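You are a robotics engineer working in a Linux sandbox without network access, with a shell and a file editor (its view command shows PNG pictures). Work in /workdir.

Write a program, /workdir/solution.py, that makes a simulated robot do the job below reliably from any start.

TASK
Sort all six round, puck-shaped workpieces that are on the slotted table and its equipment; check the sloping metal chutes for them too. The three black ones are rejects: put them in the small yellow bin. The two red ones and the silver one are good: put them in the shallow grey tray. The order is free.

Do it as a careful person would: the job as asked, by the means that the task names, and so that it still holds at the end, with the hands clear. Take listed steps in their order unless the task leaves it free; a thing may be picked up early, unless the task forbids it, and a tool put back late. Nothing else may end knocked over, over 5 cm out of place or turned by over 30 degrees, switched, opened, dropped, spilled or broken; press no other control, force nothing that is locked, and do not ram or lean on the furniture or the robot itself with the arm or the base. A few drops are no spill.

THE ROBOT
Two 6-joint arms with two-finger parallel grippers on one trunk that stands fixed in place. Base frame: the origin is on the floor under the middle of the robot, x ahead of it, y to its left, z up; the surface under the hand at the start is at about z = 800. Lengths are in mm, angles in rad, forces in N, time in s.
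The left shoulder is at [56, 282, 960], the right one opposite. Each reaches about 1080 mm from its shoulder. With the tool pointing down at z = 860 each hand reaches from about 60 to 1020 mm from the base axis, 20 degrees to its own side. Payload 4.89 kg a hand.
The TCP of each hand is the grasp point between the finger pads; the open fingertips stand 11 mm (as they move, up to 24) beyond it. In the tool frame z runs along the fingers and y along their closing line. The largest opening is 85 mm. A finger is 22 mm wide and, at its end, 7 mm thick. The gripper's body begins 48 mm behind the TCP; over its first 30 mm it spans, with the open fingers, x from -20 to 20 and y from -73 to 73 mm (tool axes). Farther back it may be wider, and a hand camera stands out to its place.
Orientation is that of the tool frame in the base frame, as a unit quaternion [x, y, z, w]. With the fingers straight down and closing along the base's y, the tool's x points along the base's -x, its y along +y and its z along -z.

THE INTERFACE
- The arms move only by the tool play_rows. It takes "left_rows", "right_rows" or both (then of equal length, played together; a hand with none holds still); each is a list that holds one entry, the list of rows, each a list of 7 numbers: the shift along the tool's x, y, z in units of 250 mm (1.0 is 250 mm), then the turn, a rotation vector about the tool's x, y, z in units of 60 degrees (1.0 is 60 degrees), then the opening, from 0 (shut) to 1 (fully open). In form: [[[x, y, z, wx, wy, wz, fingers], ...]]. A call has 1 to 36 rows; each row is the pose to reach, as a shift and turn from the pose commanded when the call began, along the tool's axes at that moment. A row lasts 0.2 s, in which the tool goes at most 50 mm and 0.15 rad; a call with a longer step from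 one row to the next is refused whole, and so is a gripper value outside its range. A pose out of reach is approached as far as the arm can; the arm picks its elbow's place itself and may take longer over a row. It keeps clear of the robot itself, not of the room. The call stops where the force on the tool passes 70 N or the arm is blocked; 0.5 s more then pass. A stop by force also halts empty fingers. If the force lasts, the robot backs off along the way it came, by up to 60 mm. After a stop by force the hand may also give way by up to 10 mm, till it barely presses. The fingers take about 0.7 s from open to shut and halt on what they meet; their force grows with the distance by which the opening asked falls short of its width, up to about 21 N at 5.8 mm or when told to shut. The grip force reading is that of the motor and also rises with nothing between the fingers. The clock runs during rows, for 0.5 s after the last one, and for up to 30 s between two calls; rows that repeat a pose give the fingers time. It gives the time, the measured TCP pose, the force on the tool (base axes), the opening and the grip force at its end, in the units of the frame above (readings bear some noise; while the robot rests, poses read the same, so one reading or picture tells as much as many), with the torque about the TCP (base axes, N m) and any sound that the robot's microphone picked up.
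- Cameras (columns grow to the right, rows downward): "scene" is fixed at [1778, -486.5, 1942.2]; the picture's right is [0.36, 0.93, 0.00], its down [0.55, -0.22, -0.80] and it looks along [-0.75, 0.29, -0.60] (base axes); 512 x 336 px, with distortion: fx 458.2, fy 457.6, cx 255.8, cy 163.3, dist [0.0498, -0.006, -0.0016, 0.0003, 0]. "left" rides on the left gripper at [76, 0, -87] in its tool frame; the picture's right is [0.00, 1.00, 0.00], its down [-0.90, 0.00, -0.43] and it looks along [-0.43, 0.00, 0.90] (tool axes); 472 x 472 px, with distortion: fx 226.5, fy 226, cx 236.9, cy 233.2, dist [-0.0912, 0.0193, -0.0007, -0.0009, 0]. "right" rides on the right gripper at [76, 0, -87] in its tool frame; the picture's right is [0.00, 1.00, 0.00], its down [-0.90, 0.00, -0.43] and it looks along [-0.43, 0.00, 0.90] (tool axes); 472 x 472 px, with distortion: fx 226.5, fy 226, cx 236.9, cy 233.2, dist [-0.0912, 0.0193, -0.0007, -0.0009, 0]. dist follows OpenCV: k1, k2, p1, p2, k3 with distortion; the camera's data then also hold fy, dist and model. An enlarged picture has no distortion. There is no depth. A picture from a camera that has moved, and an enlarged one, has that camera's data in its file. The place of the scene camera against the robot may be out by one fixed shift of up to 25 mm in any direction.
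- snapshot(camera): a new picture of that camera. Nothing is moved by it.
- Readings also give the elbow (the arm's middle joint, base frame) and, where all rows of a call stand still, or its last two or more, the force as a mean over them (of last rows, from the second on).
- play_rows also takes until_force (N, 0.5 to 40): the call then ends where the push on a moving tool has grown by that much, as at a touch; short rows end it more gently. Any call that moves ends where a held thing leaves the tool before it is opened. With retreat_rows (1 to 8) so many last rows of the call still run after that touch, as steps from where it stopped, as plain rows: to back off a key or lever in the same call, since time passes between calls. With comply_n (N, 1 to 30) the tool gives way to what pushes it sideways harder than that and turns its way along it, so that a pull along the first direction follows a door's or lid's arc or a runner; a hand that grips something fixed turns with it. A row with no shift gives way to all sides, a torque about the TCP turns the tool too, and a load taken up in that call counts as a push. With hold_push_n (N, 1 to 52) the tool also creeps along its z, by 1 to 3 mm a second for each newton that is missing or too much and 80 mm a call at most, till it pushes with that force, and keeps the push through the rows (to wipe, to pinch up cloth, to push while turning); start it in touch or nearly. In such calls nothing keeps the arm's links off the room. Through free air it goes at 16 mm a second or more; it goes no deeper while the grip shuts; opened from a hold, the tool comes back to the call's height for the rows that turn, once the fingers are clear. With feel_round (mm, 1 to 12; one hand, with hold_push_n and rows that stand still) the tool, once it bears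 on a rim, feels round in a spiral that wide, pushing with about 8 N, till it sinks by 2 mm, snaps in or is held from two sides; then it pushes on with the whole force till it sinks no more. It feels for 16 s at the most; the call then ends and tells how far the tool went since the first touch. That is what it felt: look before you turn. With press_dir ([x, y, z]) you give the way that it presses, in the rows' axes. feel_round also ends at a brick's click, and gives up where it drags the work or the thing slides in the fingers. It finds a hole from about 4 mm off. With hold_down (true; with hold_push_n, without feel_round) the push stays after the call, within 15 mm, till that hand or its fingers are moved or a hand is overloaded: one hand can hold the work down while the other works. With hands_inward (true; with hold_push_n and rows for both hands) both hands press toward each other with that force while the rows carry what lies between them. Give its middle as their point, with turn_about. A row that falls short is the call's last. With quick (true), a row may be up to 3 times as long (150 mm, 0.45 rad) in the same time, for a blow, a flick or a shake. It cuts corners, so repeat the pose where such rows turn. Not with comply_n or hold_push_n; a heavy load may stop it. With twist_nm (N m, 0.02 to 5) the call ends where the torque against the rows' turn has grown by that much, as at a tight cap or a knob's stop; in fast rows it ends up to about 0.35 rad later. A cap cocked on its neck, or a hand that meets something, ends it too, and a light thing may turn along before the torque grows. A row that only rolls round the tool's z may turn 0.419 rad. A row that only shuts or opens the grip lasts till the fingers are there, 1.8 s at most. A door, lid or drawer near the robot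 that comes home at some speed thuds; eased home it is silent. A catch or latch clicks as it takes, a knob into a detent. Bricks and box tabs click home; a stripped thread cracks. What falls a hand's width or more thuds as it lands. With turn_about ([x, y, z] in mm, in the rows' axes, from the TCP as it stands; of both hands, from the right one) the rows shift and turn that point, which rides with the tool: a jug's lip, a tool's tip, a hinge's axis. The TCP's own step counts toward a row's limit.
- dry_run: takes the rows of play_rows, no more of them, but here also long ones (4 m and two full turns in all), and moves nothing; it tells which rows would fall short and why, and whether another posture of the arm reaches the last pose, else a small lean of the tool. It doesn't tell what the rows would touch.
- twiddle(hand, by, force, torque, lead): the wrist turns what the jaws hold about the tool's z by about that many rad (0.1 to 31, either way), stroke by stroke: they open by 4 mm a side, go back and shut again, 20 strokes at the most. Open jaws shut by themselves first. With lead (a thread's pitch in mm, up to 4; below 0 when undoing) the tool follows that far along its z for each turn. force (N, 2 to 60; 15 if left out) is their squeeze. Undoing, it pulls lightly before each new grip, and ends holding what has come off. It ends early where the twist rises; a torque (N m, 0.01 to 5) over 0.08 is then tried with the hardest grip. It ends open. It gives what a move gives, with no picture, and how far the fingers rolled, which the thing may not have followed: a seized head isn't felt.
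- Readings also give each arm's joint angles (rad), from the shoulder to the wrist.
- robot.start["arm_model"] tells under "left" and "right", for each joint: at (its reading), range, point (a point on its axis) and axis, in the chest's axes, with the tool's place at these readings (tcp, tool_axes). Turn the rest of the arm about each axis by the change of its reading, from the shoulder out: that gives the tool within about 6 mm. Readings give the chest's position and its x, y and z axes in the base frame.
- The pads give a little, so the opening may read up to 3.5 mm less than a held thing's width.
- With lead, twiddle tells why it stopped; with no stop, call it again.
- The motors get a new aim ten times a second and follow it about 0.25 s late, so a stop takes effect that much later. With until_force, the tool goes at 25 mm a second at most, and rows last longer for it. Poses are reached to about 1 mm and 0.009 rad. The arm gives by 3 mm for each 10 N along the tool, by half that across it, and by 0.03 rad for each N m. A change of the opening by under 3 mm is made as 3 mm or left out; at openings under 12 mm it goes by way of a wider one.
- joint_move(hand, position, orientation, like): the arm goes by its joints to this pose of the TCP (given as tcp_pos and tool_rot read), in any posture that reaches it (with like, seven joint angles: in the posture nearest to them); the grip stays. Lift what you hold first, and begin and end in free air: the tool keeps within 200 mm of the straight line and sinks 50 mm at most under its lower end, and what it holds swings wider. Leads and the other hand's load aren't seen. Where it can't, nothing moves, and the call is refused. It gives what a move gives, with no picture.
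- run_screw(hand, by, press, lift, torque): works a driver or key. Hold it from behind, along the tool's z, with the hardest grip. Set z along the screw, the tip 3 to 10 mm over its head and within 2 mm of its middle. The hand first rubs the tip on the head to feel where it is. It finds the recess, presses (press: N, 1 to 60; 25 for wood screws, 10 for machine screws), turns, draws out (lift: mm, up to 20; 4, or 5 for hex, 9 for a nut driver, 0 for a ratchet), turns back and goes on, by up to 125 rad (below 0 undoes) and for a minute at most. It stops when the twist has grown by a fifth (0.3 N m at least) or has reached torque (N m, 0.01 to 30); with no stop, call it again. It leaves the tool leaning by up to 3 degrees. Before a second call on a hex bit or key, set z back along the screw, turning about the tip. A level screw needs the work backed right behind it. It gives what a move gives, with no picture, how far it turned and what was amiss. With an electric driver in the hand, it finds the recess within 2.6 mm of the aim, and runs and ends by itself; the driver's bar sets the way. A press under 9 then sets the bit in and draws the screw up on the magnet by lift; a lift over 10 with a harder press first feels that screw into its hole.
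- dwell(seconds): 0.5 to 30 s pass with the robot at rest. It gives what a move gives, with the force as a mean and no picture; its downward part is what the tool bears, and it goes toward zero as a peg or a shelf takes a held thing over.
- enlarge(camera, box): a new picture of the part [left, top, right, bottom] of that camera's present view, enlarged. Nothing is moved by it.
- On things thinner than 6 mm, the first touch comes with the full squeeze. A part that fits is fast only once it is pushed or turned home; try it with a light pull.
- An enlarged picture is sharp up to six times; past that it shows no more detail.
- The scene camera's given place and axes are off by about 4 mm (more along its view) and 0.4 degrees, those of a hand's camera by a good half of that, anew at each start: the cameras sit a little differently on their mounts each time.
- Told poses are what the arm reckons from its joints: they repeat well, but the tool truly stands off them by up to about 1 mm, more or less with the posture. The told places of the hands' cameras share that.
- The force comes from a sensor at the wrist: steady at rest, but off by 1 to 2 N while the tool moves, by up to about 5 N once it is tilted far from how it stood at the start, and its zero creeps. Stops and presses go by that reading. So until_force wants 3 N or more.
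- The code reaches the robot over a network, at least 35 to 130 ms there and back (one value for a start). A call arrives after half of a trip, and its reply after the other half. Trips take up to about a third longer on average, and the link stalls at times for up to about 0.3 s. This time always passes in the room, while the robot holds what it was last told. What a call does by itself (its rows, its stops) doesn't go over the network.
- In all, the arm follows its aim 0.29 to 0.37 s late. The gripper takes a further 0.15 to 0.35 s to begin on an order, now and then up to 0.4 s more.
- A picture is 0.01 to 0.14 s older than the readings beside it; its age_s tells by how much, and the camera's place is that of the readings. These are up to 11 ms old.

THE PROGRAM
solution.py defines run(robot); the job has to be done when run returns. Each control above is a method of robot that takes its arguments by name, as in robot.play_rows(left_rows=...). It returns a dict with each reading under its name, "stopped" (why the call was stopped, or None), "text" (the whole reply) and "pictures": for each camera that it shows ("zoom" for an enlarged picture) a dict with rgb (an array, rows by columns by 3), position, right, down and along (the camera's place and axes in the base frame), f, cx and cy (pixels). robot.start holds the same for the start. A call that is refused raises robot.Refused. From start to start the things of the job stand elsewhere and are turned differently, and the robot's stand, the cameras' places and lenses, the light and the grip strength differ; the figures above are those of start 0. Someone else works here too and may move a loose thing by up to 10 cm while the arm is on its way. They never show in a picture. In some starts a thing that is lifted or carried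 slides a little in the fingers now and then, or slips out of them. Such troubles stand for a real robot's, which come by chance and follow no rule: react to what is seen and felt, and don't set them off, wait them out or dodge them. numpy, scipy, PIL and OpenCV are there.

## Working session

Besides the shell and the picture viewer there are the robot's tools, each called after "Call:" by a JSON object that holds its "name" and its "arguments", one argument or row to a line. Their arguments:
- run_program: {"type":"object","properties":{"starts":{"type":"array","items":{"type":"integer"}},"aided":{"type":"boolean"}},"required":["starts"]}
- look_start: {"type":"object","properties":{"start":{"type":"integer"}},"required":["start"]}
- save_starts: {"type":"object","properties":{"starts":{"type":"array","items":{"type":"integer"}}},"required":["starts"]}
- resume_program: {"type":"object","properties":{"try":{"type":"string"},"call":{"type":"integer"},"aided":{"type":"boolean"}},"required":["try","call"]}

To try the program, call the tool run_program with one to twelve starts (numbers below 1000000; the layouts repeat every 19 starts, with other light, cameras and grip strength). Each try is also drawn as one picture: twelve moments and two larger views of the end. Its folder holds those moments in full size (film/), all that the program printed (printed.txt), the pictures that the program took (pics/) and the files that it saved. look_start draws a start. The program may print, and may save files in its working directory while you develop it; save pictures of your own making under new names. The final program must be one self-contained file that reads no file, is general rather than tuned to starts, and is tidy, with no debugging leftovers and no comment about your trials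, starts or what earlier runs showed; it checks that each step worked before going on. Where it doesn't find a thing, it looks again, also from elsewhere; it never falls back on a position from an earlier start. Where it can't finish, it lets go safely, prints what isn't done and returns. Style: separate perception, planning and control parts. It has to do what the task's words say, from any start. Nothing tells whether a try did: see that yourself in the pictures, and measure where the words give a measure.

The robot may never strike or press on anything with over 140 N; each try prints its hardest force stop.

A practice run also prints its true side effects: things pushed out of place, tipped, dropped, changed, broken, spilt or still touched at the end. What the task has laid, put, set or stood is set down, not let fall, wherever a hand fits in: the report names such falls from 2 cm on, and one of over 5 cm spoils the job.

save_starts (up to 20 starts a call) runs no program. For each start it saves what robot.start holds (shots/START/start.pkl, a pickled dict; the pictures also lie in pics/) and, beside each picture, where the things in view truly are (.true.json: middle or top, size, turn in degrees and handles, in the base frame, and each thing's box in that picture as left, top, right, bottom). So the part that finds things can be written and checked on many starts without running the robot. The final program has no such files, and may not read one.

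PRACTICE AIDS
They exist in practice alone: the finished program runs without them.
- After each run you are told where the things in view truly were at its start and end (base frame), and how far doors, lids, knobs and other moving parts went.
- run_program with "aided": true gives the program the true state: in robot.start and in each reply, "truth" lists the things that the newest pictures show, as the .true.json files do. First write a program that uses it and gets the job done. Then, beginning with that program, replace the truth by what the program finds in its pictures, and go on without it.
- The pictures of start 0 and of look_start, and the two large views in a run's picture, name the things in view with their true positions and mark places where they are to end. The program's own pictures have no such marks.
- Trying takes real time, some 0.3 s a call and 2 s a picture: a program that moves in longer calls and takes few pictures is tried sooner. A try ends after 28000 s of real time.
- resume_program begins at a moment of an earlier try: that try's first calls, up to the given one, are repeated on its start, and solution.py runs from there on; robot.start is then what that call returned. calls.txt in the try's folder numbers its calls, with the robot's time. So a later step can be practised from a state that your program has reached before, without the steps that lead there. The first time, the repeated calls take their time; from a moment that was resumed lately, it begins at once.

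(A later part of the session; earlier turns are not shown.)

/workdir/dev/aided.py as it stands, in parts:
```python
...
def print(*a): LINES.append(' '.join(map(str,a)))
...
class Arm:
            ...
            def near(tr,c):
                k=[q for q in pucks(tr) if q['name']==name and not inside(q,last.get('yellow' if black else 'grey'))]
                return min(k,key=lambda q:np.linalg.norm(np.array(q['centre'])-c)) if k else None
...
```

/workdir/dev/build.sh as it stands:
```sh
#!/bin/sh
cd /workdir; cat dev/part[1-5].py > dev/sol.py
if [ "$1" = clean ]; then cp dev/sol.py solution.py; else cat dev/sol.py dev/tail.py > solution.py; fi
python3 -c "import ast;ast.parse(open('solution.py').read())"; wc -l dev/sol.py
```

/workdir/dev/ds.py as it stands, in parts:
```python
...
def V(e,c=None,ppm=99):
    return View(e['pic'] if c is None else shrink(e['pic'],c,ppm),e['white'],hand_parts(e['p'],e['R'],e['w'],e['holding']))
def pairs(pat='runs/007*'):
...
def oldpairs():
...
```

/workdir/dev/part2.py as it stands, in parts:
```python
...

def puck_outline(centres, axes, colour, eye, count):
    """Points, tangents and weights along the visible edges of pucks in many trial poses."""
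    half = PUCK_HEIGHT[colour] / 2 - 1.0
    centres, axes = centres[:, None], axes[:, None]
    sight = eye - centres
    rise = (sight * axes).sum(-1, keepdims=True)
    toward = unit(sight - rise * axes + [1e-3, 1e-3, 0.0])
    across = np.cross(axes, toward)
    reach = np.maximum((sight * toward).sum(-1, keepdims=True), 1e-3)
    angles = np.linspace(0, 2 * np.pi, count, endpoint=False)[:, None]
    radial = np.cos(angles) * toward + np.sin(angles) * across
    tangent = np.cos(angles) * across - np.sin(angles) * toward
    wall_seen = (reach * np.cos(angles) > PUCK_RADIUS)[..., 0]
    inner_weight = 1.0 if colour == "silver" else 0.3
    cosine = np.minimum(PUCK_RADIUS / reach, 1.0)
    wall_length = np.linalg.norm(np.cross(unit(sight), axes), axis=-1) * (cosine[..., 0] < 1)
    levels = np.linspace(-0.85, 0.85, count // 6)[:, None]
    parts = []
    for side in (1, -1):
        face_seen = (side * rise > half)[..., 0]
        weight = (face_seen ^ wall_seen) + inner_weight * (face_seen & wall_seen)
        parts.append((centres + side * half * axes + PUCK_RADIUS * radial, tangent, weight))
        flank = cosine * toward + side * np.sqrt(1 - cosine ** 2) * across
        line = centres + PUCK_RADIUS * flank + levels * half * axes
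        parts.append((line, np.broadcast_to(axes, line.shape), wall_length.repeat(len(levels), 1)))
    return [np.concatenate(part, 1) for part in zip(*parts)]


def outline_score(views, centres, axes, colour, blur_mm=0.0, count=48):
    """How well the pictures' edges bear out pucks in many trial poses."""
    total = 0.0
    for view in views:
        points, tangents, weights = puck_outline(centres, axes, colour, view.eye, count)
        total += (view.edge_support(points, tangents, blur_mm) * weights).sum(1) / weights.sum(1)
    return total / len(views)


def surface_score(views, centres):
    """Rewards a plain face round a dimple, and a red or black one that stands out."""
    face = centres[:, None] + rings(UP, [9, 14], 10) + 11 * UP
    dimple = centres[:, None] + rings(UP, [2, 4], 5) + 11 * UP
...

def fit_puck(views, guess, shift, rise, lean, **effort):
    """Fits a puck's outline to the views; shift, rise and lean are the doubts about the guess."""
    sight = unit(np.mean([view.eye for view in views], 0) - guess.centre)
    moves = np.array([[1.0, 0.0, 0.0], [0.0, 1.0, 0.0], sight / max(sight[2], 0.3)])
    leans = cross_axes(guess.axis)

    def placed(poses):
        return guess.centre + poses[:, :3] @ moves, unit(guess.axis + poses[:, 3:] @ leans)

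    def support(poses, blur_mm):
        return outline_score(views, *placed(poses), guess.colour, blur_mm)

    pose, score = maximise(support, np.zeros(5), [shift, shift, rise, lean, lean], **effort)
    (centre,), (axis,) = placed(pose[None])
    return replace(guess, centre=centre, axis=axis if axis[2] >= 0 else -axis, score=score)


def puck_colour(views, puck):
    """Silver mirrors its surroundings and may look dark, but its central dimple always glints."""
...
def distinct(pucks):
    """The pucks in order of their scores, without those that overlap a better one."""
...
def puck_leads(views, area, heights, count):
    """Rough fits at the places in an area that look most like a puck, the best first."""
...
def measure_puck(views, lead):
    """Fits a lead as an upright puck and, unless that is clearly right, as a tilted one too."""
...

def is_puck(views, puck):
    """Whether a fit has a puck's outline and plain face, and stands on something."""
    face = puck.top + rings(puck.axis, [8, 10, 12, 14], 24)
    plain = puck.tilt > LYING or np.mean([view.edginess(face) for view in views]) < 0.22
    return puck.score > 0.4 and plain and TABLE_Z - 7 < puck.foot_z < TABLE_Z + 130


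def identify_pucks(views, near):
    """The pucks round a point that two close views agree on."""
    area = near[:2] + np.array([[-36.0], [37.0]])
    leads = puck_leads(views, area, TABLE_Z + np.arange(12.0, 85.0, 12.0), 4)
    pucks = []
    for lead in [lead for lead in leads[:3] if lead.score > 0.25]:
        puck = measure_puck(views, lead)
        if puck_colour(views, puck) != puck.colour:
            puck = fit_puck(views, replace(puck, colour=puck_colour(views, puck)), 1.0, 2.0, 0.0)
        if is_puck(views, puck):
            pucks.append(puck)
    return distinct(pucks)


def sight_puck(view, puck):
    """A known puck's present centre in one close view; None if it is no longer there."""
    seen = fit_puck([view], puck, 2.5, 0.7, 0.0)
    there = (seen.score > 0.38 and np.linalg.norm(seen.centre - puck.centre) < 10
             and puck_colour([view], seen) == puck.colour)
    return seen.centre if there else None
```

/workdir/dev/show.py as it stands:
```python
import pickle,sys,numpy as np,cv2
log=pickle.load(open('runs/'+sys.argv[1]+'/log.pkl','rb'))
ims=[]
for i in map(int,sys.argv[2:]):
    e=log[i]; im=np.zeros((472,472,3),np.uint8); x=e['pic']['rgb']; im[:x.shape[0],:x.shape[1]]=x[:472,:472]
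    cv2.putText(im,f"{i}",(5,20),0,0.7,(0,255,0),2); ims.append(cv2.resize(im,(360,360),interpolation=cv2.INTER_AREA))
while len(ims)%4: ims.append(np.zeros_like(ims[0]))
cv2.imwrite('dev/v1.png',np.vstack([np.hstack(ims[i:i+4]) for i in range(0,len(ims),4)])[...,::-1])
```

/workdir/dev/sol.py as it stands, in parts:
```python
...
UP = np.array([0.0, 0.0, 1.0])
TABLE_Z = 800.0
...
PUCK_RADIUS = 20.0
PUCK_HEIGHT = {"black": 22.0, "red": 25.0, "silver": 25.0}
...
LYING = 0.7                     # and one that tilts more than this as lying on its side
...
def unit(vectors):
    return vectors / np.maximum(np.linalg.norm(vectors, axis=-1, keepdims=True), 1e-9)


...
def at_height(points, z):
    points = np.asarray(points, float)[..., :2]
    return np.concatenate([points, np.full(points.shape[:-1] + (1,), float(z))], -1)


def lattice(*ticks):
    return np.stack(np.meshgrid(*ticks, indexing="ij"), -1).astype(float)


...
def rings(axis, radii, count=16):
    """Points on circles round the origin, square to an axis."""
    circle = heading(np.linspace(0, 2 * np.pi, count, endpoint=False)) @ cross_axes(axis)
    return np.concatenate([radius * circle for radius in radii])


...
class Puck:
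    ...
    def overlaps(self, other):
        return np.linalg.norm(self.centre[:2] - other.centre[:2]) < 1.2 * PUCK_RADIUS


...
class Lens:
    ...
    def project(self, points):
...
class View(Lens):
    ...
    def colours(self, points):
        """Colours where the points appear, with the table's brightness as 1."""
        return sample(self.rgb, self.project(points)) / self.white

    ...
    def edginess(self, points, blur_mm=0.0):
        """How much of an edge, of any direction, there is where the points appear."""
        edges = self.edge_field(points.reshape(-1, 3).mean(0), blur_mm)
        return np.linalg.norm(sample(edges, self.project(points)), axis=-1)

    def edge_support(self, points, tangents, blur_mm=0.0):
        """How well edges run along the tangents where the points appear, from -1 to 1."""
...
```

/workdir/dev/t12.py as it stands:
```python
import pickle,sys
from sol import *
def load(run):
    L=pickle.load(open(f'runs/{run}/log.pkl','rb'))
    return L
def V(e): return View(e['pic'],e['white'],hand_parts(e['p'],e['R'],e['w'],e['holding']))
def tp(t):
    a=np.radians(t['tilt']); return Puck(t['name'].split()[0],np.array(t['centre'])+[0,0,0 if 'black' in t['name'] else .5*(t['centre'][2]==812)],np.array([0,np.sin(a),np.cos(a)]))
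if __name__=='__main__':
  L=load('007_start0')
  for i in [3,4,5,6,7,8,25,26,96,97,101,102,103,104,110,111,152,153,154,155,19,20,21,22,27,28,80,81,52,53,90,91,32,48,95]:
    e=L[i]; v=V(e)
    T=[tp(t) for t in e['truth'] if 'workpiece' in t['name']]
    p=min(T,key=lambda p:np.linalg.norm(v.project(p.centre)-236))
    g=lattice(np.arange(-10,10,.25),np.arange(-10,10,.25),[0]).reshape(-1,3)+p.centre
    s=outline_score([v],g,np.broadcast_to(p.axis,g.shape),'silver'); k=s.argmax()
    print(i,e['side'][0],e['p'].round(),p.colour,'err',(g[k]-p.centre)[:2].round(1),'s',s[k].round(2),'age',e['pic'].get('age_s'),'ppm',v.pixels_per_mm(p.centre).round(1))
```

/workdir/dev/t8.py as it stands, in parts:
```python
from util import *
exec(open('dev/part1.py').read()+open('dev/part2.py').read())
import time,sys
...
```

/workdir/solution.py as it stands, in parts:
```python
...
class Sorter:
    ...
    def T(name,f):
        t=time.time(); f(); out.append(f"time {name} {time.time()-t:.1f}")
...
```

```bash
cd /workdir; grep -v '^      #' runs/007_start0/lines.txt | cut -c1-260 | head -90
```

```text
>> survey  [400, 300]
      TRUTH [('black ', (229.0, 204.0, 811.0), 0, None), ('black ', (822.0, -230.0, 843.0), 0, None), ('black ', (822.0, -273.0, 852.0), 30, None), ('grey s', (340.0, 374.0, 803.0), None, -90.0), ('grey s', (340.0, 374.0, 811.0), 0, -90.0), ('red wo', (236.0, 
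   mount_error  = [-1.7, 0.4, 3.5]
   find_container v0 <yellow bin None> = None
   find_container v0 <grey tray None> = [340.1, 371.7, -1.6]
   puck_leads  = [<red [235.8, 30.9, 811.8] t0 s1.21>, <red [413.7, -14.3, 807.2] t0 s1.13>, <black [228.0, 200.8, 804.5] t0 s1.04>, <silver [296.1, 221.6, 819.9] t0 s0.63>, <silver [376.5, 239.6, 820.0] t0 s0.30>, <silver [228.2, 6.7, 799.5] t0 s0.25>]
   puck_leads  = [<silver [331.0, 493.6, 823.5] t0 s0.35>, <silver [513.8, 327.3, 824.1] t0 s0.33>, <black [492.0, 463.4, 829.7] t0 s0.28>, <silver [284.0, 497.8, 814.1] t0 s0.28>, <silver [378.4, 497.7, 813.1] t0 s0.26>, <silver [541.0, 641.5, 823.7] t0 s0.21
>> inspect  left [235.8, 30.9, 811.8]
   puck_leads  = [<red [237.3, 32.1, 812.7] t0 s1.13>, <silver [202.8, -7.4, 798.2] t0 s0.08>, <silver [274.9, 69.0, 824.6] t0 s0.07>, <silver [206.9, 68.0, 823.8] t0 s0.05>]
   measure_puck [v3, v4] <red [237.3, 32.1, 812.7] t0 s1.13> = <red [237.3, 32.1, 812.7] t0 s0.76>
   identify_pucks [v3, v4] [235.8, 30.9, 811.8] = [<red [237.3, 32.1, 812.7] t0 s0.76>]
>> inspect  left [413.7, -14.3, 807.2]
   puck_leads  = [<red [413.1, -7.5, 812.5] t0 s0.98>, <black [378.4, -42.9, 811.8] t0 s0.11>, <silver [418.2, -47.9, 832.7] t0 s0.09>]
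   measure_puck [v5, v6] <red [413.1, -7.5, 812.5] t0 s0.98> = <red [413.1, -7.5, 812.5] t0 s0.66>
   identify_pucks [v5, v6] [413.7, -14.3, 807.2] = [<red [413.1, -7.5, 812.5] t0 s0.66>]
>> inspect  left [228.0, 200.8, 804.5]
   puck_leads  = [<black [230.3, 202.3, 811.9] t0 s1.01>, <silver [204.5, 164.6, 795.5] t0 s0.11>]
   measure_puck [v7, v8] <black [230.3, 202.3, 811.9] t0 s1.01> = <black [230.3, 202.3, 812.0] t0 s0.73>
   identify_pucks [v7, v8] [228.0, 200.8, 804.5] = [<black [230.3, 202.3, 812.0] t0 s0.73>]
>> inspect  left [296.1, 221.6, 819.9]
   puck_leads  = [<silver [296.1, 220.1, 812.5] t0 s0.76>, <silver [271.8, 221.2, 849.6] t0 s0.12>, <silver [302.6, 243.7, 806.0] t0 s0.06>]
   measure_puck [v9, v10] <silver [296.1, 220.1, 812.5] t0 s0.76> = <silver [296.1, 220.2, 812.5] t0 s0.70>
   identify_pucks [v9, v10] [296.1, 221.6, 819.9] = [<silver [296.1, 220.2, 812.5] t0 s0.70>]
>> survey  [400, -80]
   mount_error  = [2.2, 1.3, -3.2]
   find_container v11 <yellow bin None> = [358.9, -186.4, 0.9]
   puck_leads  = [<black [501.2, -426.1, 800.8] t0 s0.44>, <silver [427.2, -294.6, 832.4] t0 s0.38>, <red [401.7, -340.5, 831.9] t0 s0.34>, <silver [467.7, -46.2, 818.6] t0 s0.28>, <silver [523.2, -172.4, 824.0] t0 s0.24>, <black [421.3, -323.2, 814.9] t0 s0.2
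   puck_leads  = [<red [236.1, 36.7, 812.3] t0 s1.22>, <black [229.4, 206.6, 812.8] t0 s1.15>, <red [413.0, -3.1, 808.9] t0 s1.09>, <silver [295.2, 224.3, 814.1] t0 s0.68>, <silver [377.8, 224.1, 813.0] t0 s0.27>, <black [196.3, 115.0, 843.8] t0 s0.22>, <silve
>> inspect  right [501.2, -426.1, 800.8]
   puck_leads  = [<silver [533.9, -403.0, 816.7] t0 s0.20>, <silver [530.1, -439.8, 825.9] t0 s0.16>, <silver [532.4, -470.9, 820.5] t0 s0.13>, <silver [486.9, -448.3, 841.0] t0 s0.11>]
   identify_pucks [v14, v15] [501.2, -426.1, 800.8] = []
>> survey  [820, -150]
   puck_leads  = [<black [822.9, -229.5, 837.5] t0 s0.83>, <black [828.9, -277.0, 828.7] t0 s0.67>, <black [649.5, -189.4, 808.5] t0 s0.41>, <silver [837.1, -182.5, 830.3] t0 s0.32>, <silver [735.6, -179.0, 831.9] t0 s0.32>, <silver [798.8, -179.1, 828.6] t0 s
   puck_leads  = [<black [956.5, -182.0, 838.3] t0 s0.48>, <silver [838.4, -179.2, 824.8] t0 s0.31>, <silver [715.6, -178.6, 822.7] t0 s0.27>, <silver [775.1, -181.8, 823.2] t0 s0.27>, <black [642.2, -175.0, 834.3] t0 s0.27>, <silver [740.2, -179.2, 827.0] t0 
>> inspect  right [822.9, -229.5, 837.5]
   puck_leads  = [<black [822.0, -228.1, 843.7] t0 s0.91>, <silver [817.2, -187.4, 832.1] t0 s0.24>, <black [827.2, -273.2, 842.8] t0 s0.21>]
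   measure_puck [v19, v20] <black [822.0, -228.1, 843.7] t0 s0.91> = <black [822.0, -228.1, 843.6] t0 s0.62>
   identify_pucks [v19, v20] [822.9, -229.5, 837.5] = [<black [822.0, -228.1, 843.6] t0 s0.62>]
>> inspect  right [828.9, -277.0, 828.7]
   puck_leads  = [<black [824.6, -270.7, 845.8] t0 s0.54>, <silver [810.6, -296.1, 897.2] t0 s0.15>]
   measure_puck [v21, v22] <black [824.6, -270.7, 845.8] t0 s0.54> = <black [822.0, -271.3, 852.9] t27 s0.46>
   identify_pucks [v21, v22] [828.9, -277.0, 828.7] = [<black [822.0, -271.3, 852.9] t27 s0.46>]
>> transfer  <black [230.3, 202.3, 812.0] t0 s0.73>
>> check  <yellow bin [358.9, -186.4, 54.0]>
   find_container v23 <yellow bin [358.9, -186.4, 54.0]> = [360.0, -188.8, 0.9]
   check  = True
>> transfer  <black [230.3, 202.3, 812.0] t0 s0.73>
>> inspect  right [230.3, 202.3, 812.0]
   puck_leads  = [<black [229.3, 206.7, 810.6] t0 s1.14>, <silver [259.3, 232.7, 805.1] t0 s0.11>, <silver [225.1, 147.0, 803.6] t0 s0.07>]
   measure_puck [v25, v26] <black [229.3, 206.7, 810.6] t0 s1.14> = <black [229.3, 206.7, 810.5] t0 s0.80>
   identify_pucks [v25, v26] [230.3, 202.3, 812.0] = [<black [229.3, 206.7, 810.5] t0 s0.80>]
   plan_grasp  = <yaw -28>
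>> pick  right <black [229.3, 206.7, 810.5] t0 s0.73> <yaw -28>
      SHORT of [229.3, 206.7, 958.7]
   pick  = False
>> transfer  <black [822.0, -228.1, 843.6] t0 s0.62>
>> inspect  right [822.0, -228.1, 843.6]
   puck_leads  = [<black [822.3, -228.1, 842.7] t0 s0.83>, <black [824.3, -270.2, 844.1] t0 s0.44>, <silver [796.8, -186.4, 827.4] t0 s0.24>]
   measure_puck [v27, v28] <black [822.3, -228.1, 842.7] t0 s0.83> = <black [822.4, -228.1, 842.6] t0 s0.59>
   measure_puck [v27, v28] <black [824.3, -270.2, 844.1] t0 s0.44> = <black [824.4, -271.4, 845.9] t22 s0.36>
   identify_pucks [v27, v28] [822.0, -228.1, 843.6] = [<black [822.4, -228.1, 842.6] t0 s0.59>]
   plan_grasp  = <yaw -88>
>> pick  right <black [822.4, -228.1, 842.6] t0 s0.62> <yaw -88>
   sight_puck v29 <black [822.4, -228.1, 842.6] t0 s0.62> = [823.4, -232.0, 843.2]
   pick  = True
   plan_berth  = [[373.3, -214.5], -0.62]
>> carry  right <black [823.4, -232.0, 843.2] t0 s0.62> <yaw -88> [373.3, -214.5] -0.62
   carry  = True
      TRUTH [('black ', (372.0, -213.0, 863.0), 0, None)]
   container_in_place v30 <yellow bin [361.1, -188.6, 54.5]> = True
>> set_down  right <black [823.4, -232.0, 843.2] t0 s0.62> <yaw -88> 804.00
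   set_down  = True
>> check  <yellow bin [361.1, -188.6, 54.5]>
      TRUTH [('black ', (372.0, -213.0, 815.0), 0, None), ('yellow', (361.0, -191.0, 820.0), 0, -125.0)]
   find_container v31 <yellow bin [361.1, -188.6, 54.5]> = [360.4, -189.1, 0.9]
   sight_puck v32 <black [373.4, -214.8, 815.0] t0 s0.62> = None
>> lose  <black [373.4, -214.8, 815.0] t0 s0.62> [361.3, -188.9, 1.0]
   check  = False
>> survey  [411.3, -188.9]
   puck_leads  = [<black [372.2, -211.6, 810.9] t0 s1.21>, <red [410.6, -403.4, 762.0] t0 s0.45>, <black [488.7, -397.7, 819.0] t0 s0.43>, <silver [404.6, -379.2, 829.7] t0 s0.33>, <silver [330.8, -208.0, 840.5] t0 s0.29>, <silver [410.6, -323.0, 835.2] t0 s0.
   puck_leads  = [<red [236.2, 37.0, 812.7] t0 s1.22>, <black [372.2, -211.5, 811.2] t0 s1.16>, <red [413.2, -2.0, 809.7] t0 s1.15>, <silver [331.1, -209.7, 828.2] t0 s0.28>, <silver [523.0, -116.1, 804.7] t0 s0.26>, <silver [330.7, -100.8, 818.3] t0 s0.25>, <
>> inspect  right [372.2, -211.6, 810.9]
   puck_leads  = [<black [371.5, -211.0, 813.7] t0 s0.97>, <silver [408.8, -243.7, 850.8] t0 s0.11>, <silver [343.4, -240.1, 903.9] t0 s0.06>, <silver [402.9, -189.3, 822.1] t0 s0.05>]
   measure_puck [v36, v37] <black [371.5, -211.0, 813.7] t0 s0.97> = <black [371.4, -210.9, 814.1] t0 s0.59>
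   identify_pucks [v36, v37] [372.2, -211.6, 810.9] = [<black [371.4, -210.9, 814.1] t0 s0.59>]
>> transfer  <red [237.3, 32.1, 812.7] t0 s0.76>
>> check  <grey tray [340.1, 371.7, -90.3]>
   find_container v38 <grey tray [340.1, 371.7, -90.3]> = [340.1, 371.5, -1.6]
   check  = True
>> transfer  <red [237.3, 32.1, 812.7] t0 s0.76>
```

View /workdir/start0/pics/000_scene.png

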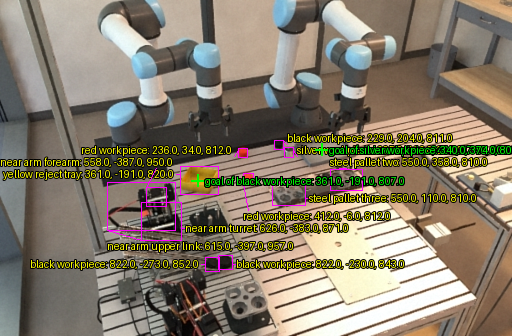

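```bash
cd /workdir; python3 dev/show.py 007_start0 0 1 2 11 16 17 19 21 29 30 31 32; cat dev/list.py | head -30; python3 dev/list.py 2>/dev/null | cut -c1-220 | head -40
```

```text
import json,pickle,sys
for s in range(19):
    th={}
    for c in ['scene','left','right']:
        for t in json.load(open(f'shots/{s}/pics/000_{c}.true.json'))['things']:
            th[(t['name'],tuple(t.get('centre',t.get('top'))))]=t
    d=pickle.load(open(f'shots/{s}/start.pkl','rb'))
    print('---',s,d['left_tcp_pos'],d['right_tcp_pos'],d['scene']['position'] if 'scene' in d else d['pictures']['scene']['position'])
    for k in sorted(th):
        t=th[k]
        if 'near arm' in k[0] and 'turret' not in k[0] and 'jaw' not in k[0]: continue
        print('   ',k,t.get('size'),t.get('yaw'),t.get('tilt'),t.get('foot_top_z'),t.get('now'))
--- 0 [647.2, 269.5, 1103.3] [533.7, -171.8, 1129.1] [1778.  -486.5 1942.2]
    ('black workpiece', (229.0, 204.0, 811.0)) [40.0, 40.0, 22.0] -54.0 0 [800.0, 822.0] None
    ('black workpiece', (822.0, -273.0, 852.0)) [40.0, 40.0, 22.0] -90.0 30 [832.0, 871.0] None
    ('black workpiece', (822.0, -230.0, 843.0)) [40.0, 40.0, 22.0] -90.0 0 [832.0, 854.0] None
    ('grey stock tray', (340.0, 374.0, 803.0)) [210.0, 150.0] -90.0 None None None
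    ('near arm left jaw', (450.0, -405.0, 818.0)) None None None None -0.0
    ('near arm right jaw', (450.0, -369.0, 818.0)) None None None None -0.0
    ('near arm turret', (626.0, -383.0, 871.0)) None None None None 0.0
    ('red workpiece', (236.0, 34.0, 812.0)) [40.0, 40.0, 25.0] 94.0 0 [800.0, 825.0] None
    ('red workpiece', (412.0, -6.0, 812.0)) [40.0, 40.0, 25.0] 51.0 0 [800.0, 825.0] None
    ('silver workpiece', (295.0, 222.0, 812.0)) [40.0, 40.0, 25.0] 176.0 0 [800.0, 825.0] None
    ('steel pallet three', (550.0, 110.0, 810.0)) [104.0, 104.0, 14.0] -90.0 0 [803.0, 817.0] None
    ('steel pallet two', (550.0, 358.0, 810.0)) [104.0, 104.0, 14.0] -90.0 0 [803.0, 817.0] None
    ('yellow reject tray', (361.0, -191.0, 820.0)) [120.0, 110.0, 40.0] -126.0 0 [800.0, 840.0] None
--- 1 [545.4, 128.7, 1080.6] [479.2, -292.3, 1140.4] [1165.4 -295.2 1461.8]
    ('black workpiece', (298.0, 81.0, 811.0)) [40.0, 40.0, 22.0] -50.0 0 [800.0, 822.0] None
    ('black workpiece', (822.0, -223.0, 852.0)) [40.0, 40.0, 22.0] -90.0 30 [832.0, 871.0] None
    ('black workpiece', (822.0, -180.0, 843.0)) [40.0, 40.0, 22.0] -90.0 0 [832.0, 854.0] None
    ('grey stock tray', (340.0, 250.0, 803.0)) [210.0, 150.0] -90.0 None None None
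    ('grey stock tray', (340.0, 250.0, 811.0)) [220.0, 160.0, 22.0] -90.0 0 [800.0, 822.0] None
    ('near arm left jaw', (450.0, -355.0, 818.0)) None None None None -0.0
    ('near arm right jaw', (450.0, -319.0, 818.0)) None None None None -0.0
    ('near arm turret', (626.0, -333.0, 871.0)) None None None None 0.0
    ('red workpiece', (347.0, -4.0, 812.0)) [40.0, 40.0, 25.0] 169.0 0 [800.0, 825.0] None
    ('red workpiece', (461.0, 49.0, 812.0)) [40.0, 40.0, 25.0] -25.0 0 [800.0, 825.0] None
    ('silver workpiece', (266.0, -74.0, 812.0)) [40.0, 40.0, 25.0] 119.0 0 [800.0, 825.0] None
    ('steel pallet three', (550.0, 160.0, 810.0)) [104.0, 104.0, 14.0] -90.0 0 [803.0, 817.0] None
    ('yellow reject tray', (420.0, -172.0, 820.0)) [120.0, 110.0, 40.0] -99.0 0 [800.0, 840.0] None
--- 2 [512.5, 226.5, 1141.3] [536.7, -161.5, 1147.8] [1499.6  431.2 1659. ]
    ('black workpiece', (362.0, 75.0, 811.0)) [40.0, 40.0, 22.0] -177.0 0 [800.0, 822.0] None
    ('black workpiece', (822.0, -223.0, 852.0)) [40.0, 40.0, 22.0] -90.0 30 [832.0, 871.0] None
    ('black workpiece', (822.0, -180.0, 843.0)) [40.0, 40.0, 22.0] -90.0 0 [832.0, 854.0] None
    ('grey stock tray', (282.0, 300.0, 803.0)) [210.0, 150.0] -90.0 None None None
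    ('near arm left jaw', (450.0, -355.0, 818.0)) None None None None -0.0
    ('near arm right jaw', (450.0, -319.0, 818.0)) None None None None -0.0
    ('near arm turret', (626.0, -333.0, 871.0)) None None None None 0.0
    ('red workpiece', (258.0, 134.0, 812.0)) [40.0, 40.0, 25.0] 72.0 0 [800.0, 825.0] None
    ('red workpiece', (362.0, 143.0, 812.0)) [40.0, 40.0, 25.0] -115.0 0 [800.0, 825.0] None
    ('silver workpiece', (257.0, 51.0, 812.0)) [40.0, 40.0, 25.0] 59.0 0 [800.0, 825.0] None
    ('steel pallet three', (550.0, 160.0, 810.0)) [104.0, 104.0, 14.0] -90.0 0 [803.0, 817.0] None
```

View /workdir/dev/v1.png

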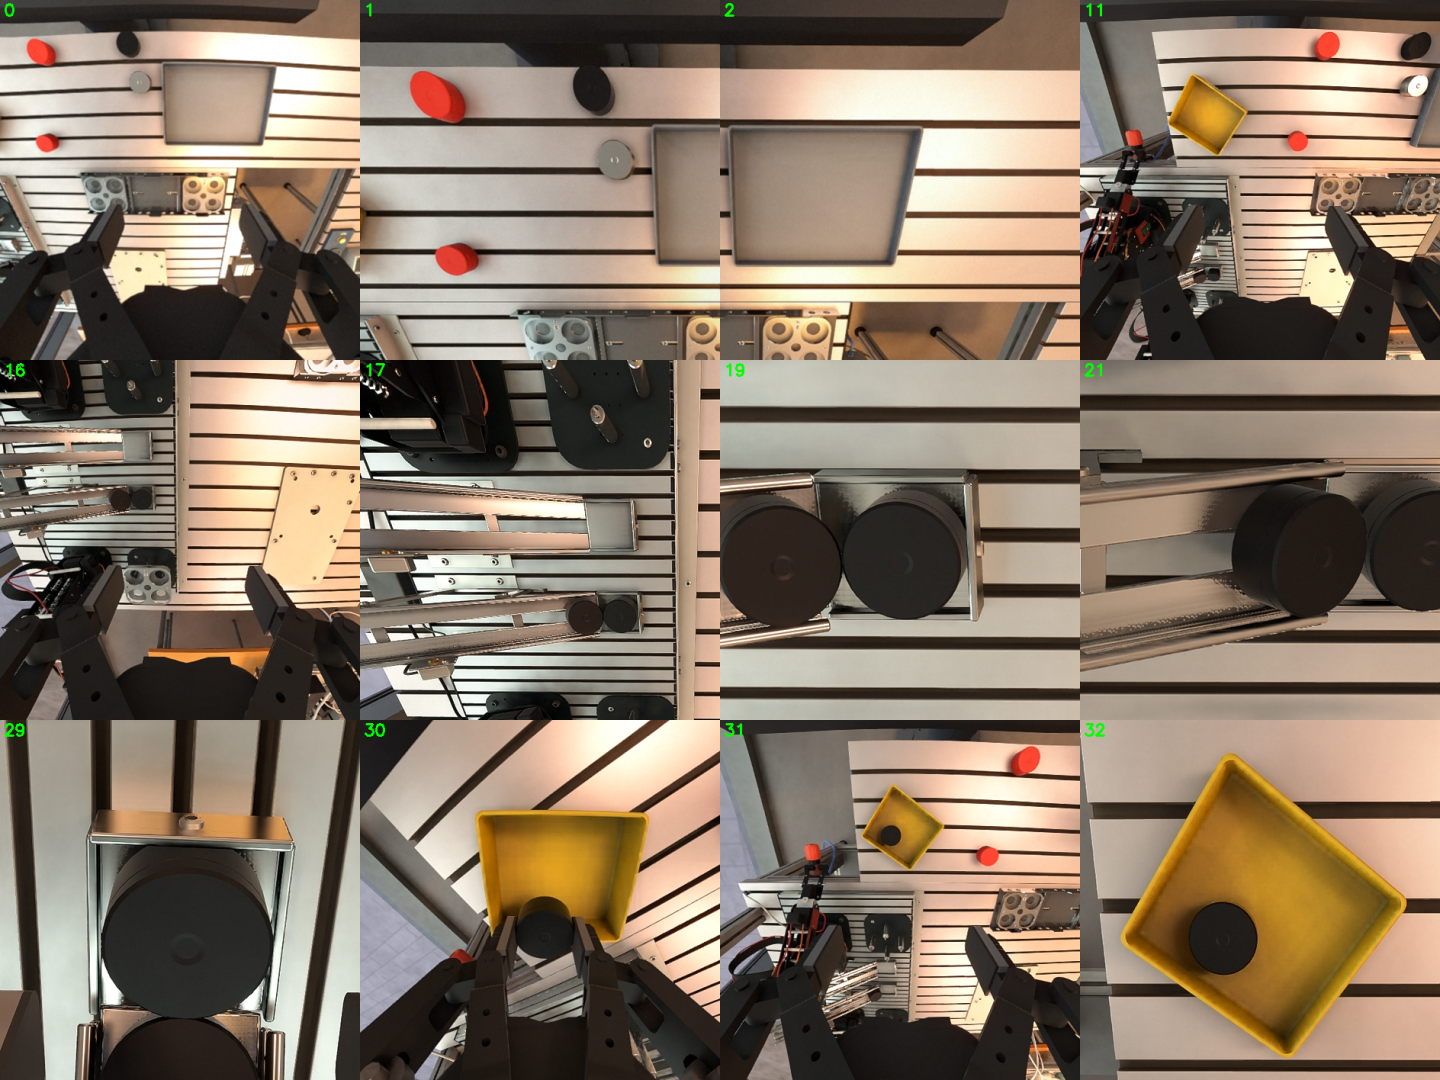

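```bash
cd /workdir; grep -v '^      #' runs/007_start0/lines.txt | grep -n -E '\[8[0-9][0-9]\.[0-9], -2|\(8[0-9][0-9]\.0, -2' | cut -c1-230 | sed -n 18,50p
cat > dev/t14.py <<'E'
import json,numpy as np
S={'l':(56,282),'r':(56,-282)}
for s in range(19):
    th={}
    for c in ['scene','left','right']:
        for t in json.load(open(f'shots/{s}/pics/000_{c}.true.json'))['things']:
            th[(t['name'],tuple(t.get('centre',t.get('top'))))]=t
    B=[k[1] for k in th if 'yellow' in k[0]]; T=[k[1] for k in th if 'grey stock' in k[0]]
    out=[]
    for k in sorted(th):
        if 'workpiece' not in k[0]: continue
        g=(B if 'black' in k[0] else T)
        if not g: continue
        d={a:[int(np.linalg.norm(np.subtract(p[:2],S['r' if a=='l' else 'l']))) for p in (k[1],g[0])] for a in 'lr'}
        reach={a:max(np.linalg.norm(np.subtract(p[:2],S[a])) for p in (k[1],g[0])) for a in 'lr'}
        cost={a:max(reach[a]-800,0)+max(330-min(d[a]),0)+.1*reach[a] for a in 'lr'}
        a=min(cost,key=cost.get); out.append(f"{k[0][:1]}:{a}{min(d[a])}/{reach[a]:.0f}")
    print(s,B[:1],T[:1],' '.join(out))
E
python3 dev/t14.py
```

```text
64:   sight_puck v29 <black [822.4, -228.1, 842.6] t0 s0.62> = [823.4, -232.0, 843.2]
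67:>> carry  right <black [823.4, -232.0, 843.2] t0 s0.62> <yaw -88> [373.3, -214.5] -0.62
71:>> set_down  right <black [823.4, -232.0, 843.2] t0 s0.62> <yaw -88> 804.00
193:>> transfer  <black [822.0, -271.3, 852.9] t27 s0.46>
194:>> inspect  right [822.0, -271.3, 852.9]
195:   puck_leads  = [<black [827.0, -270.1, 840.7] t0 s0.47>, <silver [858.5, -250.7, 869.8] t0 s0.13>, <silver [866.0, -288.0, 853.5] t0 s0.09>]
196:   measure_puck [v80, v81] <black [827.0, -270.1, 840.7] t0 s0.47> = <black [822.7, -270.1, 849.4] t28 s0.53>
197:   identify_pucks [v80, v81] [822.0, -271.3, 852.9] = [<black [822.7, -270.1, 849.4] t28 s0.53>]
199:>> pick  right <black [822.7, -270.1, 849.4] t28 s0.46> <yaw 0>
200:   sight_puck v82 <black [822.7, -270.1, 849.4] t28 s0.46> = [822.2, -272.3, 850.4]
203:>> carry  right <black [822.2, -272.3, 850.4] t28 s0.46> <yaw 0> [332.8, -185.8] -0.62
205:>> lose  <black [822.2, -272.3, 850.4] t28 s0.46> [578.2, -89.6, 881.6]
0 [(361.0, -191.0, 820.0)] [(340.0, 374.0, 803.0)] b:l318/563 b:r562/766 b:r562/768 r:l363/306 r:l450/458 s:l557/299
1 [(420.0, -172.0, 820.0)] [(340.0, 250.0, 803.0)] b:l380/582 b:r581/768 b:r581/773 r:l402/408 r:l523/467 s:l295/413
2 [(376.0, -137.0, 820.0)] [(282.0, 300.0, 803.0)] b:r369/470 b:r527/768 b:r527/773 r:l462/250 r:l523/336 s:l388/306
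3 [(488.0, -5.0, 820.0)] [(390.0, 501.0, 803.0)] b:l513/519 b:r518/823 b:r518/830 r:l491/399 r:l619/435 s:l401/436
4 [(320.0, -45.0, 820.0)] [(405.0, 350.0, 803.0)] b:l354/420 b:r420/774 b:r420/781 r:l430/356 r:l560/438 s:l437/356
5 [(282.0, 29.0, 820.0)] [(340.0, 432.0, 803.0)] b:l384/474 b:r339/768 b:r339/773 r:l597/321 r:l659/395 s:l539/321
6 [(403.0, -213.0, 820.0)] [(340.0, 336.0, 803.0)] b:r331/513 b:r604/766 b:r604/768 r:l383/289 r:l341/349 s:l276/430
7 [(479.0, -64.0, 820.0)] [(356.0, 300.0, 803.0)] b:l475/546 b:r546/818 b:r546/822 r:l471/326 r:l617/441 s:l536/419
8 [(411.0, -110.0, 820.0)] [(340.0, 274.0, 803.0)] b:r396/394 b:r528/774 b:r528/781 r:l355/311 r:l483/356 s:l389/375
9 [(365.0, -125.0, 820.0)] [(340.0, 409.0, 803.0)] b:l346/511 b:r511/766 b:r511/768 r:l367/311 r:l493/384 s:l451/311
10 [(310.0, -7.0, 820.0)] [(340.0, 407.0, 803.0)] b:l374/385 b:r384/768 b:r384/773 r:l573/310 r:l478/469 s:l539/310
11 [(396.0, -83.0, 820.0)] [(340.0, 388.0, 803.0)] b:l393/499 b:r498/768 b:r498/773 r:l531/303 r:l566/400 s:l330/349
12 [(314.0, -208.0, 820.0)] [(298.0, 250.0, 803.0)] b:r473/482 b:r553/766 b:r553/768 r:l584/397 r:l401/621 s:l432/334
13 [(439.0, -49.0, 821.0)] [(340.0, 416.0, 803.0)] b:l448/506 b:r506/774 b:r506/781 r:l397/371 r:l511/374 s:l453/314
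14 [(329.0, -28.0, 820.0)] [(340.0, 399.0, 803.0)] b:l372/413 b:r413/774 b:r413/781 r:l525/307 r:l476/512 s:l452/329
15 [(401.0, -187.0, 820.0)] [(340.0, 313.0, 803.0)] b:r362/358 b:r582/766 b:r582/768 r:l511/357 r:l636/408 s:l476/510
16 [(410.0, -87.0, 820.0)] [(390.0, 466.0, 803.0)] b:l404/511 b:r511/818 b:r511/822 r:l499/418 r:l594/436 s:l492/381
17 [(314.0, -20.0, 820.0)] [(390.0, 290.0, 803.0)] b:l367/453 b:r397/823 b:r397/830 r:l530/366 r:l537/535 s:l473/585
18 [(364.0, -60.0, 820.0)] [(340.0, 322.0, 803.0)] b:l379/460 b:r460/766 b:r460/768 r:l438/287 r:r286/667 s:l453/368
```

```bash
cd /workdir; python3 - <<'E'
import re
p='dev/part2.py'; s=open(p).read()
old=s[s.index('def puck_outline'):s.index('def fit_puck')]
new='''def puck_outline(centres, axes, colour, eye, count):
    """Points, tangents and weights along the visible edges of pucks in many trial poses."""
    half, radius = PUCK_HEIGHT[colour] / 2 - 0.7, PUCK_RADIUS - 0.3     # midway on the chamfer
    wall_weight = 0.4                                                   # the wall mirrors things
    centres, axes = centres[:, None], axes[:, None]
    sight = eye - centres
    rise = (sight * axes).sum(-1, keepdims=True)
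    toward = unit(sight - rise * axes + [1e-3, 1e-3, 0.0])
    across = np.cross(axes, toward)
    reach = np.maximum((sight * toward).sum(-1, keepdims=True), 1e-3)
    angles = np.linspace(0, 2 * np.pi, count, endpoint=False)[:, None]
    radial = np.cos(angles) * toward + np.sin(angles) * across
    tangent = np.cos(angles) * across - np.sin(angles) * toward
    wall_seen = (reach * np.cos(angles) > PUCK_RADIUS)[..., 0]
    cosine = np.minimum(PUCK_RADIUS / reach, 1.0)
    levels = np.linspace(-0.85, 0.85, count // 6)[:, None]
    wall_length = np.linalg.norm(np.cross(unit(sight), axes), axis=-1) * (cosine[..., 0] < 1)
    flank_weight = wall_weight * wall_length.repeat(len(levels), 1)
    parts = []
    for side in (1, -1):
        face_seen = (side * rise > half)[..., 0]
        weight = np.where(face_seen, 1.0, wall_weight * wall_seen)
        parts.append((centres + side * half * axes + radius * radial, tangent, weight))
        flank = cosine * toward + side * np.sqrt(1 - cosine ** 2) * across
        line = centres + PUCK_RADIUS * flank + levels * half * axes
        parts.append((line, np.broadcast_to(axes, line.shape), flank_weight))
    return [np.concatenate(part, 1) for part in zip(*parts)]


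def outline_score(views, centres, axes, colour, blur_mm=0.0, count=48):
    """How well the pictures' edges bear out pucks in many trial poses."""
    total = 0.0
    for view in views:
        points, tangents, weights = puck_outline(centres, axes, colour, view.eye, count)
        total += (view.edge_support(points, tangents, blur_mm) * weights).sum(1) / weights.sum(1)
    return total / len(views)


def contrast(views, centres):
    """How far faces stand out as red or black against what is round them, from 0 to 1."""
    face = centres[:, None] + rings(UP, [9, 14], 10) + 11 * UP
    around = centres[:, None] + rings(UP, [33])
    total = 0.0
    for view in views:
        inside, outside = view.colours(face), view.colours(around)
        red, dark = (tint(inside).mean(1) - tint(outside).mean(1) for tint in (redness, darkness))
        total += np.maximum(np.maximum(red, dark), 0)
    return total / len(views)


def surface_score(views, centres):
    """Rewards a plain face round a dimple, and one that stands out."""
    face = centres[:, None] + rings(UP, [9, 14], 10) + 11 * UP
    dimple = centres[:, None] + rings(UP, [2, 4], 5) + 11 * UP
    marks = [0.6 * np.minimum(view.edginess(dimple).mean(1), 0.25)
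             - 0.8 * view.edginess(face).mean(1) for view in views]
    return np.mean(marks, 0) + 0.3 * contrast(views, centres)


'''
s=s.replace(old,new)
old=s[s.index('def is_puck'):]
new='''def is_puck(views, puck):
    """Whether a fit has a puck's outline, colour and plain face, and stands on something."""
    outlined = puck.score + 0.1 * contrast(views, puck.centre[None])[0] > 0.42
    face = puck.top + rings(puck.axis, [8, 10, 12, 14], 24)
    plain = puck.tilt > LYING or np.mean([view.edginess(face) for view in views]) < 0.22
    standing = TABLE_Z - 7 < puck.foot_z < TABLE_Z + 130
    return outlined and plain and standing and puck_colour(views, puck) == puck.colour


def identify_pucks(views, near):
    """The pucks round a point that two close views agree on."""
    area = near[:2] + np.array([[-48.0], [49.0]])
    leads = puck_leads(views, area, TABLE_Z + np.arange(12.0, 85.0, 12.0), 4)
    pucks = []
    for lead in [lead for lead in leads[:3] if lead.score > 0.25]:
        puck = measure_puck(views, lead)
        if puck_colour(views, puck) != puck.colour:
            puck = fit_puck(views, replace(puck, colour=puck_colour(views, puck)), 1.0, 2.0, 0.0)
        if is_puck(views, puck):
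            pucks.append(puck)
    return distinct(pucks)


def sight_puck(view, puck):
    """A known puck's present centre in one close view; None if it is no longer there."""
    shifts = np.arange(-8.0, 9.0)
    centres = puck.centre + lattice(shifts, shifts, [0.0]).reshape(-1, 3)
    axes = np.broadcast_to(puck.axis, centres.shape)
    best = centres[np.argmax(outline_score([view], centres, axes, puck.colour, 1.0))]
    seen = fit_puck([view], replace(puck, centre=best), 1.0, 1.0, 0.0)
    there = is_puck([view], seen) and abs(seen.centre[2] - puck.centre[2]) < 8
    return at_height(seen.centre, puck.centre[2]) if there else None
'''
s=s.replace(old,new); open(p,'w').write(s)
E
sh dev/build.sh
cat > dev/t15.py <<'E'
from ds import *
import time
pat=sys.argv[1] if len(sys.argv)>1 else 'runs/007*'
P=pairs(pat)+(oldpairs() if len(sys.argv)<2 else [])
R={};t0=time.time()
for name,es,place,t in P:
    vs=[V(e,place,2.2) for e in es]
    F=identify_pucks(vs,place)
    T=[tp(x) for x in es[0].get('truth',[]) if 'workpiece' in x['name']] or ([t] if t else [])
    for f in F:
        if not any(x.overlaps(f) for x in T) and 'truth' in es[0]: print('FALSE',name,f.colour,f.centre.round(),round(f.score,2))
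    if t is None: continue
    m=[f for f in F if f.overlaps(t)]
    if not m or m[0].colour!=t.colour: print('MISS',name,t.colour,t.centre,[(f.colour,f.centre.round(),round(f.score,2)) for f in F]); continue
    f=m[0]
    k=t.colour[:3]+('' if t.centre[2]<820 else f"c{np.degrees(t.tilt):.0f}")+('' if t.foot_z<802 or t.centre[2]>820 else 'in')
    R.setdefault(k,[]).append((f.score,f.score+.1*contrast(vs,f.centre[None])[0],f.centre[2]-t.centre[2],np.degrees(np.arccos(min(1,f.axis@t.axis))),np.linalg.norm((f.centre-t.centre)[:2])))
for k,a in sorted(R.items()): print(k,len(a),'min',np.min(a,0).round(2),'med',np.median(a,0).round(2),'max',np.max(a,0).round(2))
print(time.time()-t0,len(P))
E
python3 dev/t15.py
```

```text
1085 dev/sol.py
FALSE 007_start0:27 silver [ 788. -189.  828.] 0.72
MISS 004_start0:27 black [644. -54. 811.] []
MISS 004_start0:43 silver [295.  222.  812.5] []
MISS 006_start12:17 black [709. -76. 811.] []
MISS 006_start12:23 black [708. -63. 811.] []
MISS 006_start17:34 black [425.  46. 811.] []
bla 27 min [ 0.51  0.59 -0.37  0.    0.3 ] med [0.71 0.79 0.8  0.   1.89] max [0.81 0.9  2.39 0.   3.17]
blac0 14 min [ 0.44  0.51 -1.59  0.    0.22] med [0.5  0.57 0.8  0.   0.81] max [0.68 0.76 3.48 0.   2.25]
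blac30 13 min [ 0.54  0.59 -2.63  0.92  0.19] med [ 0.58  0.66 -0.34  2.74  0.88] max [ 0.62  0.71  0.51 81.99 16.51]
blain 1 min [0.65 0.75 0.27 0.   2.34] med [0.65 0.75 0.27 0.   2.34] max [0.65 0.75 0.27 0.   2.34]
red 8 min [ 0.7   0.8  -0.21  0.    1.79] med [0.72 0.82 0.58 0.   2.03] max [0.79 0.89 1.03 0.   2.3 ]
sil 12 min [ 0.52  0.52 -1.41  0.    0.4 ] med [0.61 0.61 0.69 0.   1.12] max [0.67 0.69 2.19 0.   2.66]
silin 3 min [ 0.56  0.56 -1.73  0.    2.25] med [ 0.58  0.58 -0.76  0.    2.37] max [0.59 0.59 0.03 0.   2.38]
139.7695164680481 85
```

```bash
cd /workdir; cat > dev/t16.py <<'E'
from ds import *
P=pairs()+oldpairs()
want=sys.argv[1:]
ims=[]
for name,es,place,t in P:
    if name not in want: continue
    vs=[V(e,place,2.2) for e in es]
    area = place[:2] + np.array([[-48.0], [49.0]])
    leads = puck_leads(vs, area, TABLE_Z + np.arange(12.0, 85.0, 12.0), 4)
    M=[measure_puck(vs,l) for l in leads[:3] if l.score>.25]
    print(name,t and t.centre,[(m.colour,m.centre.round(),round(np.degrees(m.tilt)),round(m.score,2),is_puck(vs,m)) for m in M])
    for v in vs:
        im=np.ascontiguousarray(v.rgb.astype(np.uint8)); k=360/max(im.shape[:2]); im=cv2.resize(im,None,fx=k,fy=k)
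        for m in M:
            pts,_,w=puck_outline(m.centre[None],m.axis[None],m.colour,v.eye,48)
            for q,ww in zip(v.project(pts[0]),w[0]):
                if ww>0: cv2.circle(im,tuple(((q+.5)*k).astype(int).tolist()),1,(0,255,0) if ww>.9 else (255,0,255),-1)
        o=np.zeros((360,360,3),np.uint8); o[:im.shape[0],:im.shape[1]]=im[:360,:360]; ims.append(o)
while len(ims)%4: ims.append(np.zeros_like(ims[0]))
cv2.imwrite('dev/v1.png',np.vstack([np.hstack(ims[i:i+4]) for i in range(0,len(ims),4)])[...,::-1])
E
python3 dev/t16.py 007_start0:27 004_start0:27 004_start0:43 006_start12:17 006_start12:23 006_start17:34
```

```text
007_start0:27 [ 822. -230.  843.] [('black', array([ 822., -228.,  843.]), 0, 0.57, True), ('black', array([ 822., -271.,  851.]), 29, 0.52, True), ('silver', array([ 788., -189.,  828.]), 84, 0.72, True)]
004_start0:27 [644. -54. 811.] []
004_start0:43 [295.  222.  812.5] [('silver', array([295., 222., 812.]), 0, 0.53, np.False_)]
006_start12:17 [709. -76. 811.] [('silver', array([711., -77., 795.]), 20, 0.38, np.False_)]
006_start12:23 [708. -63. 811.] []
006_start17:34 [425.  46. 811.] []
```

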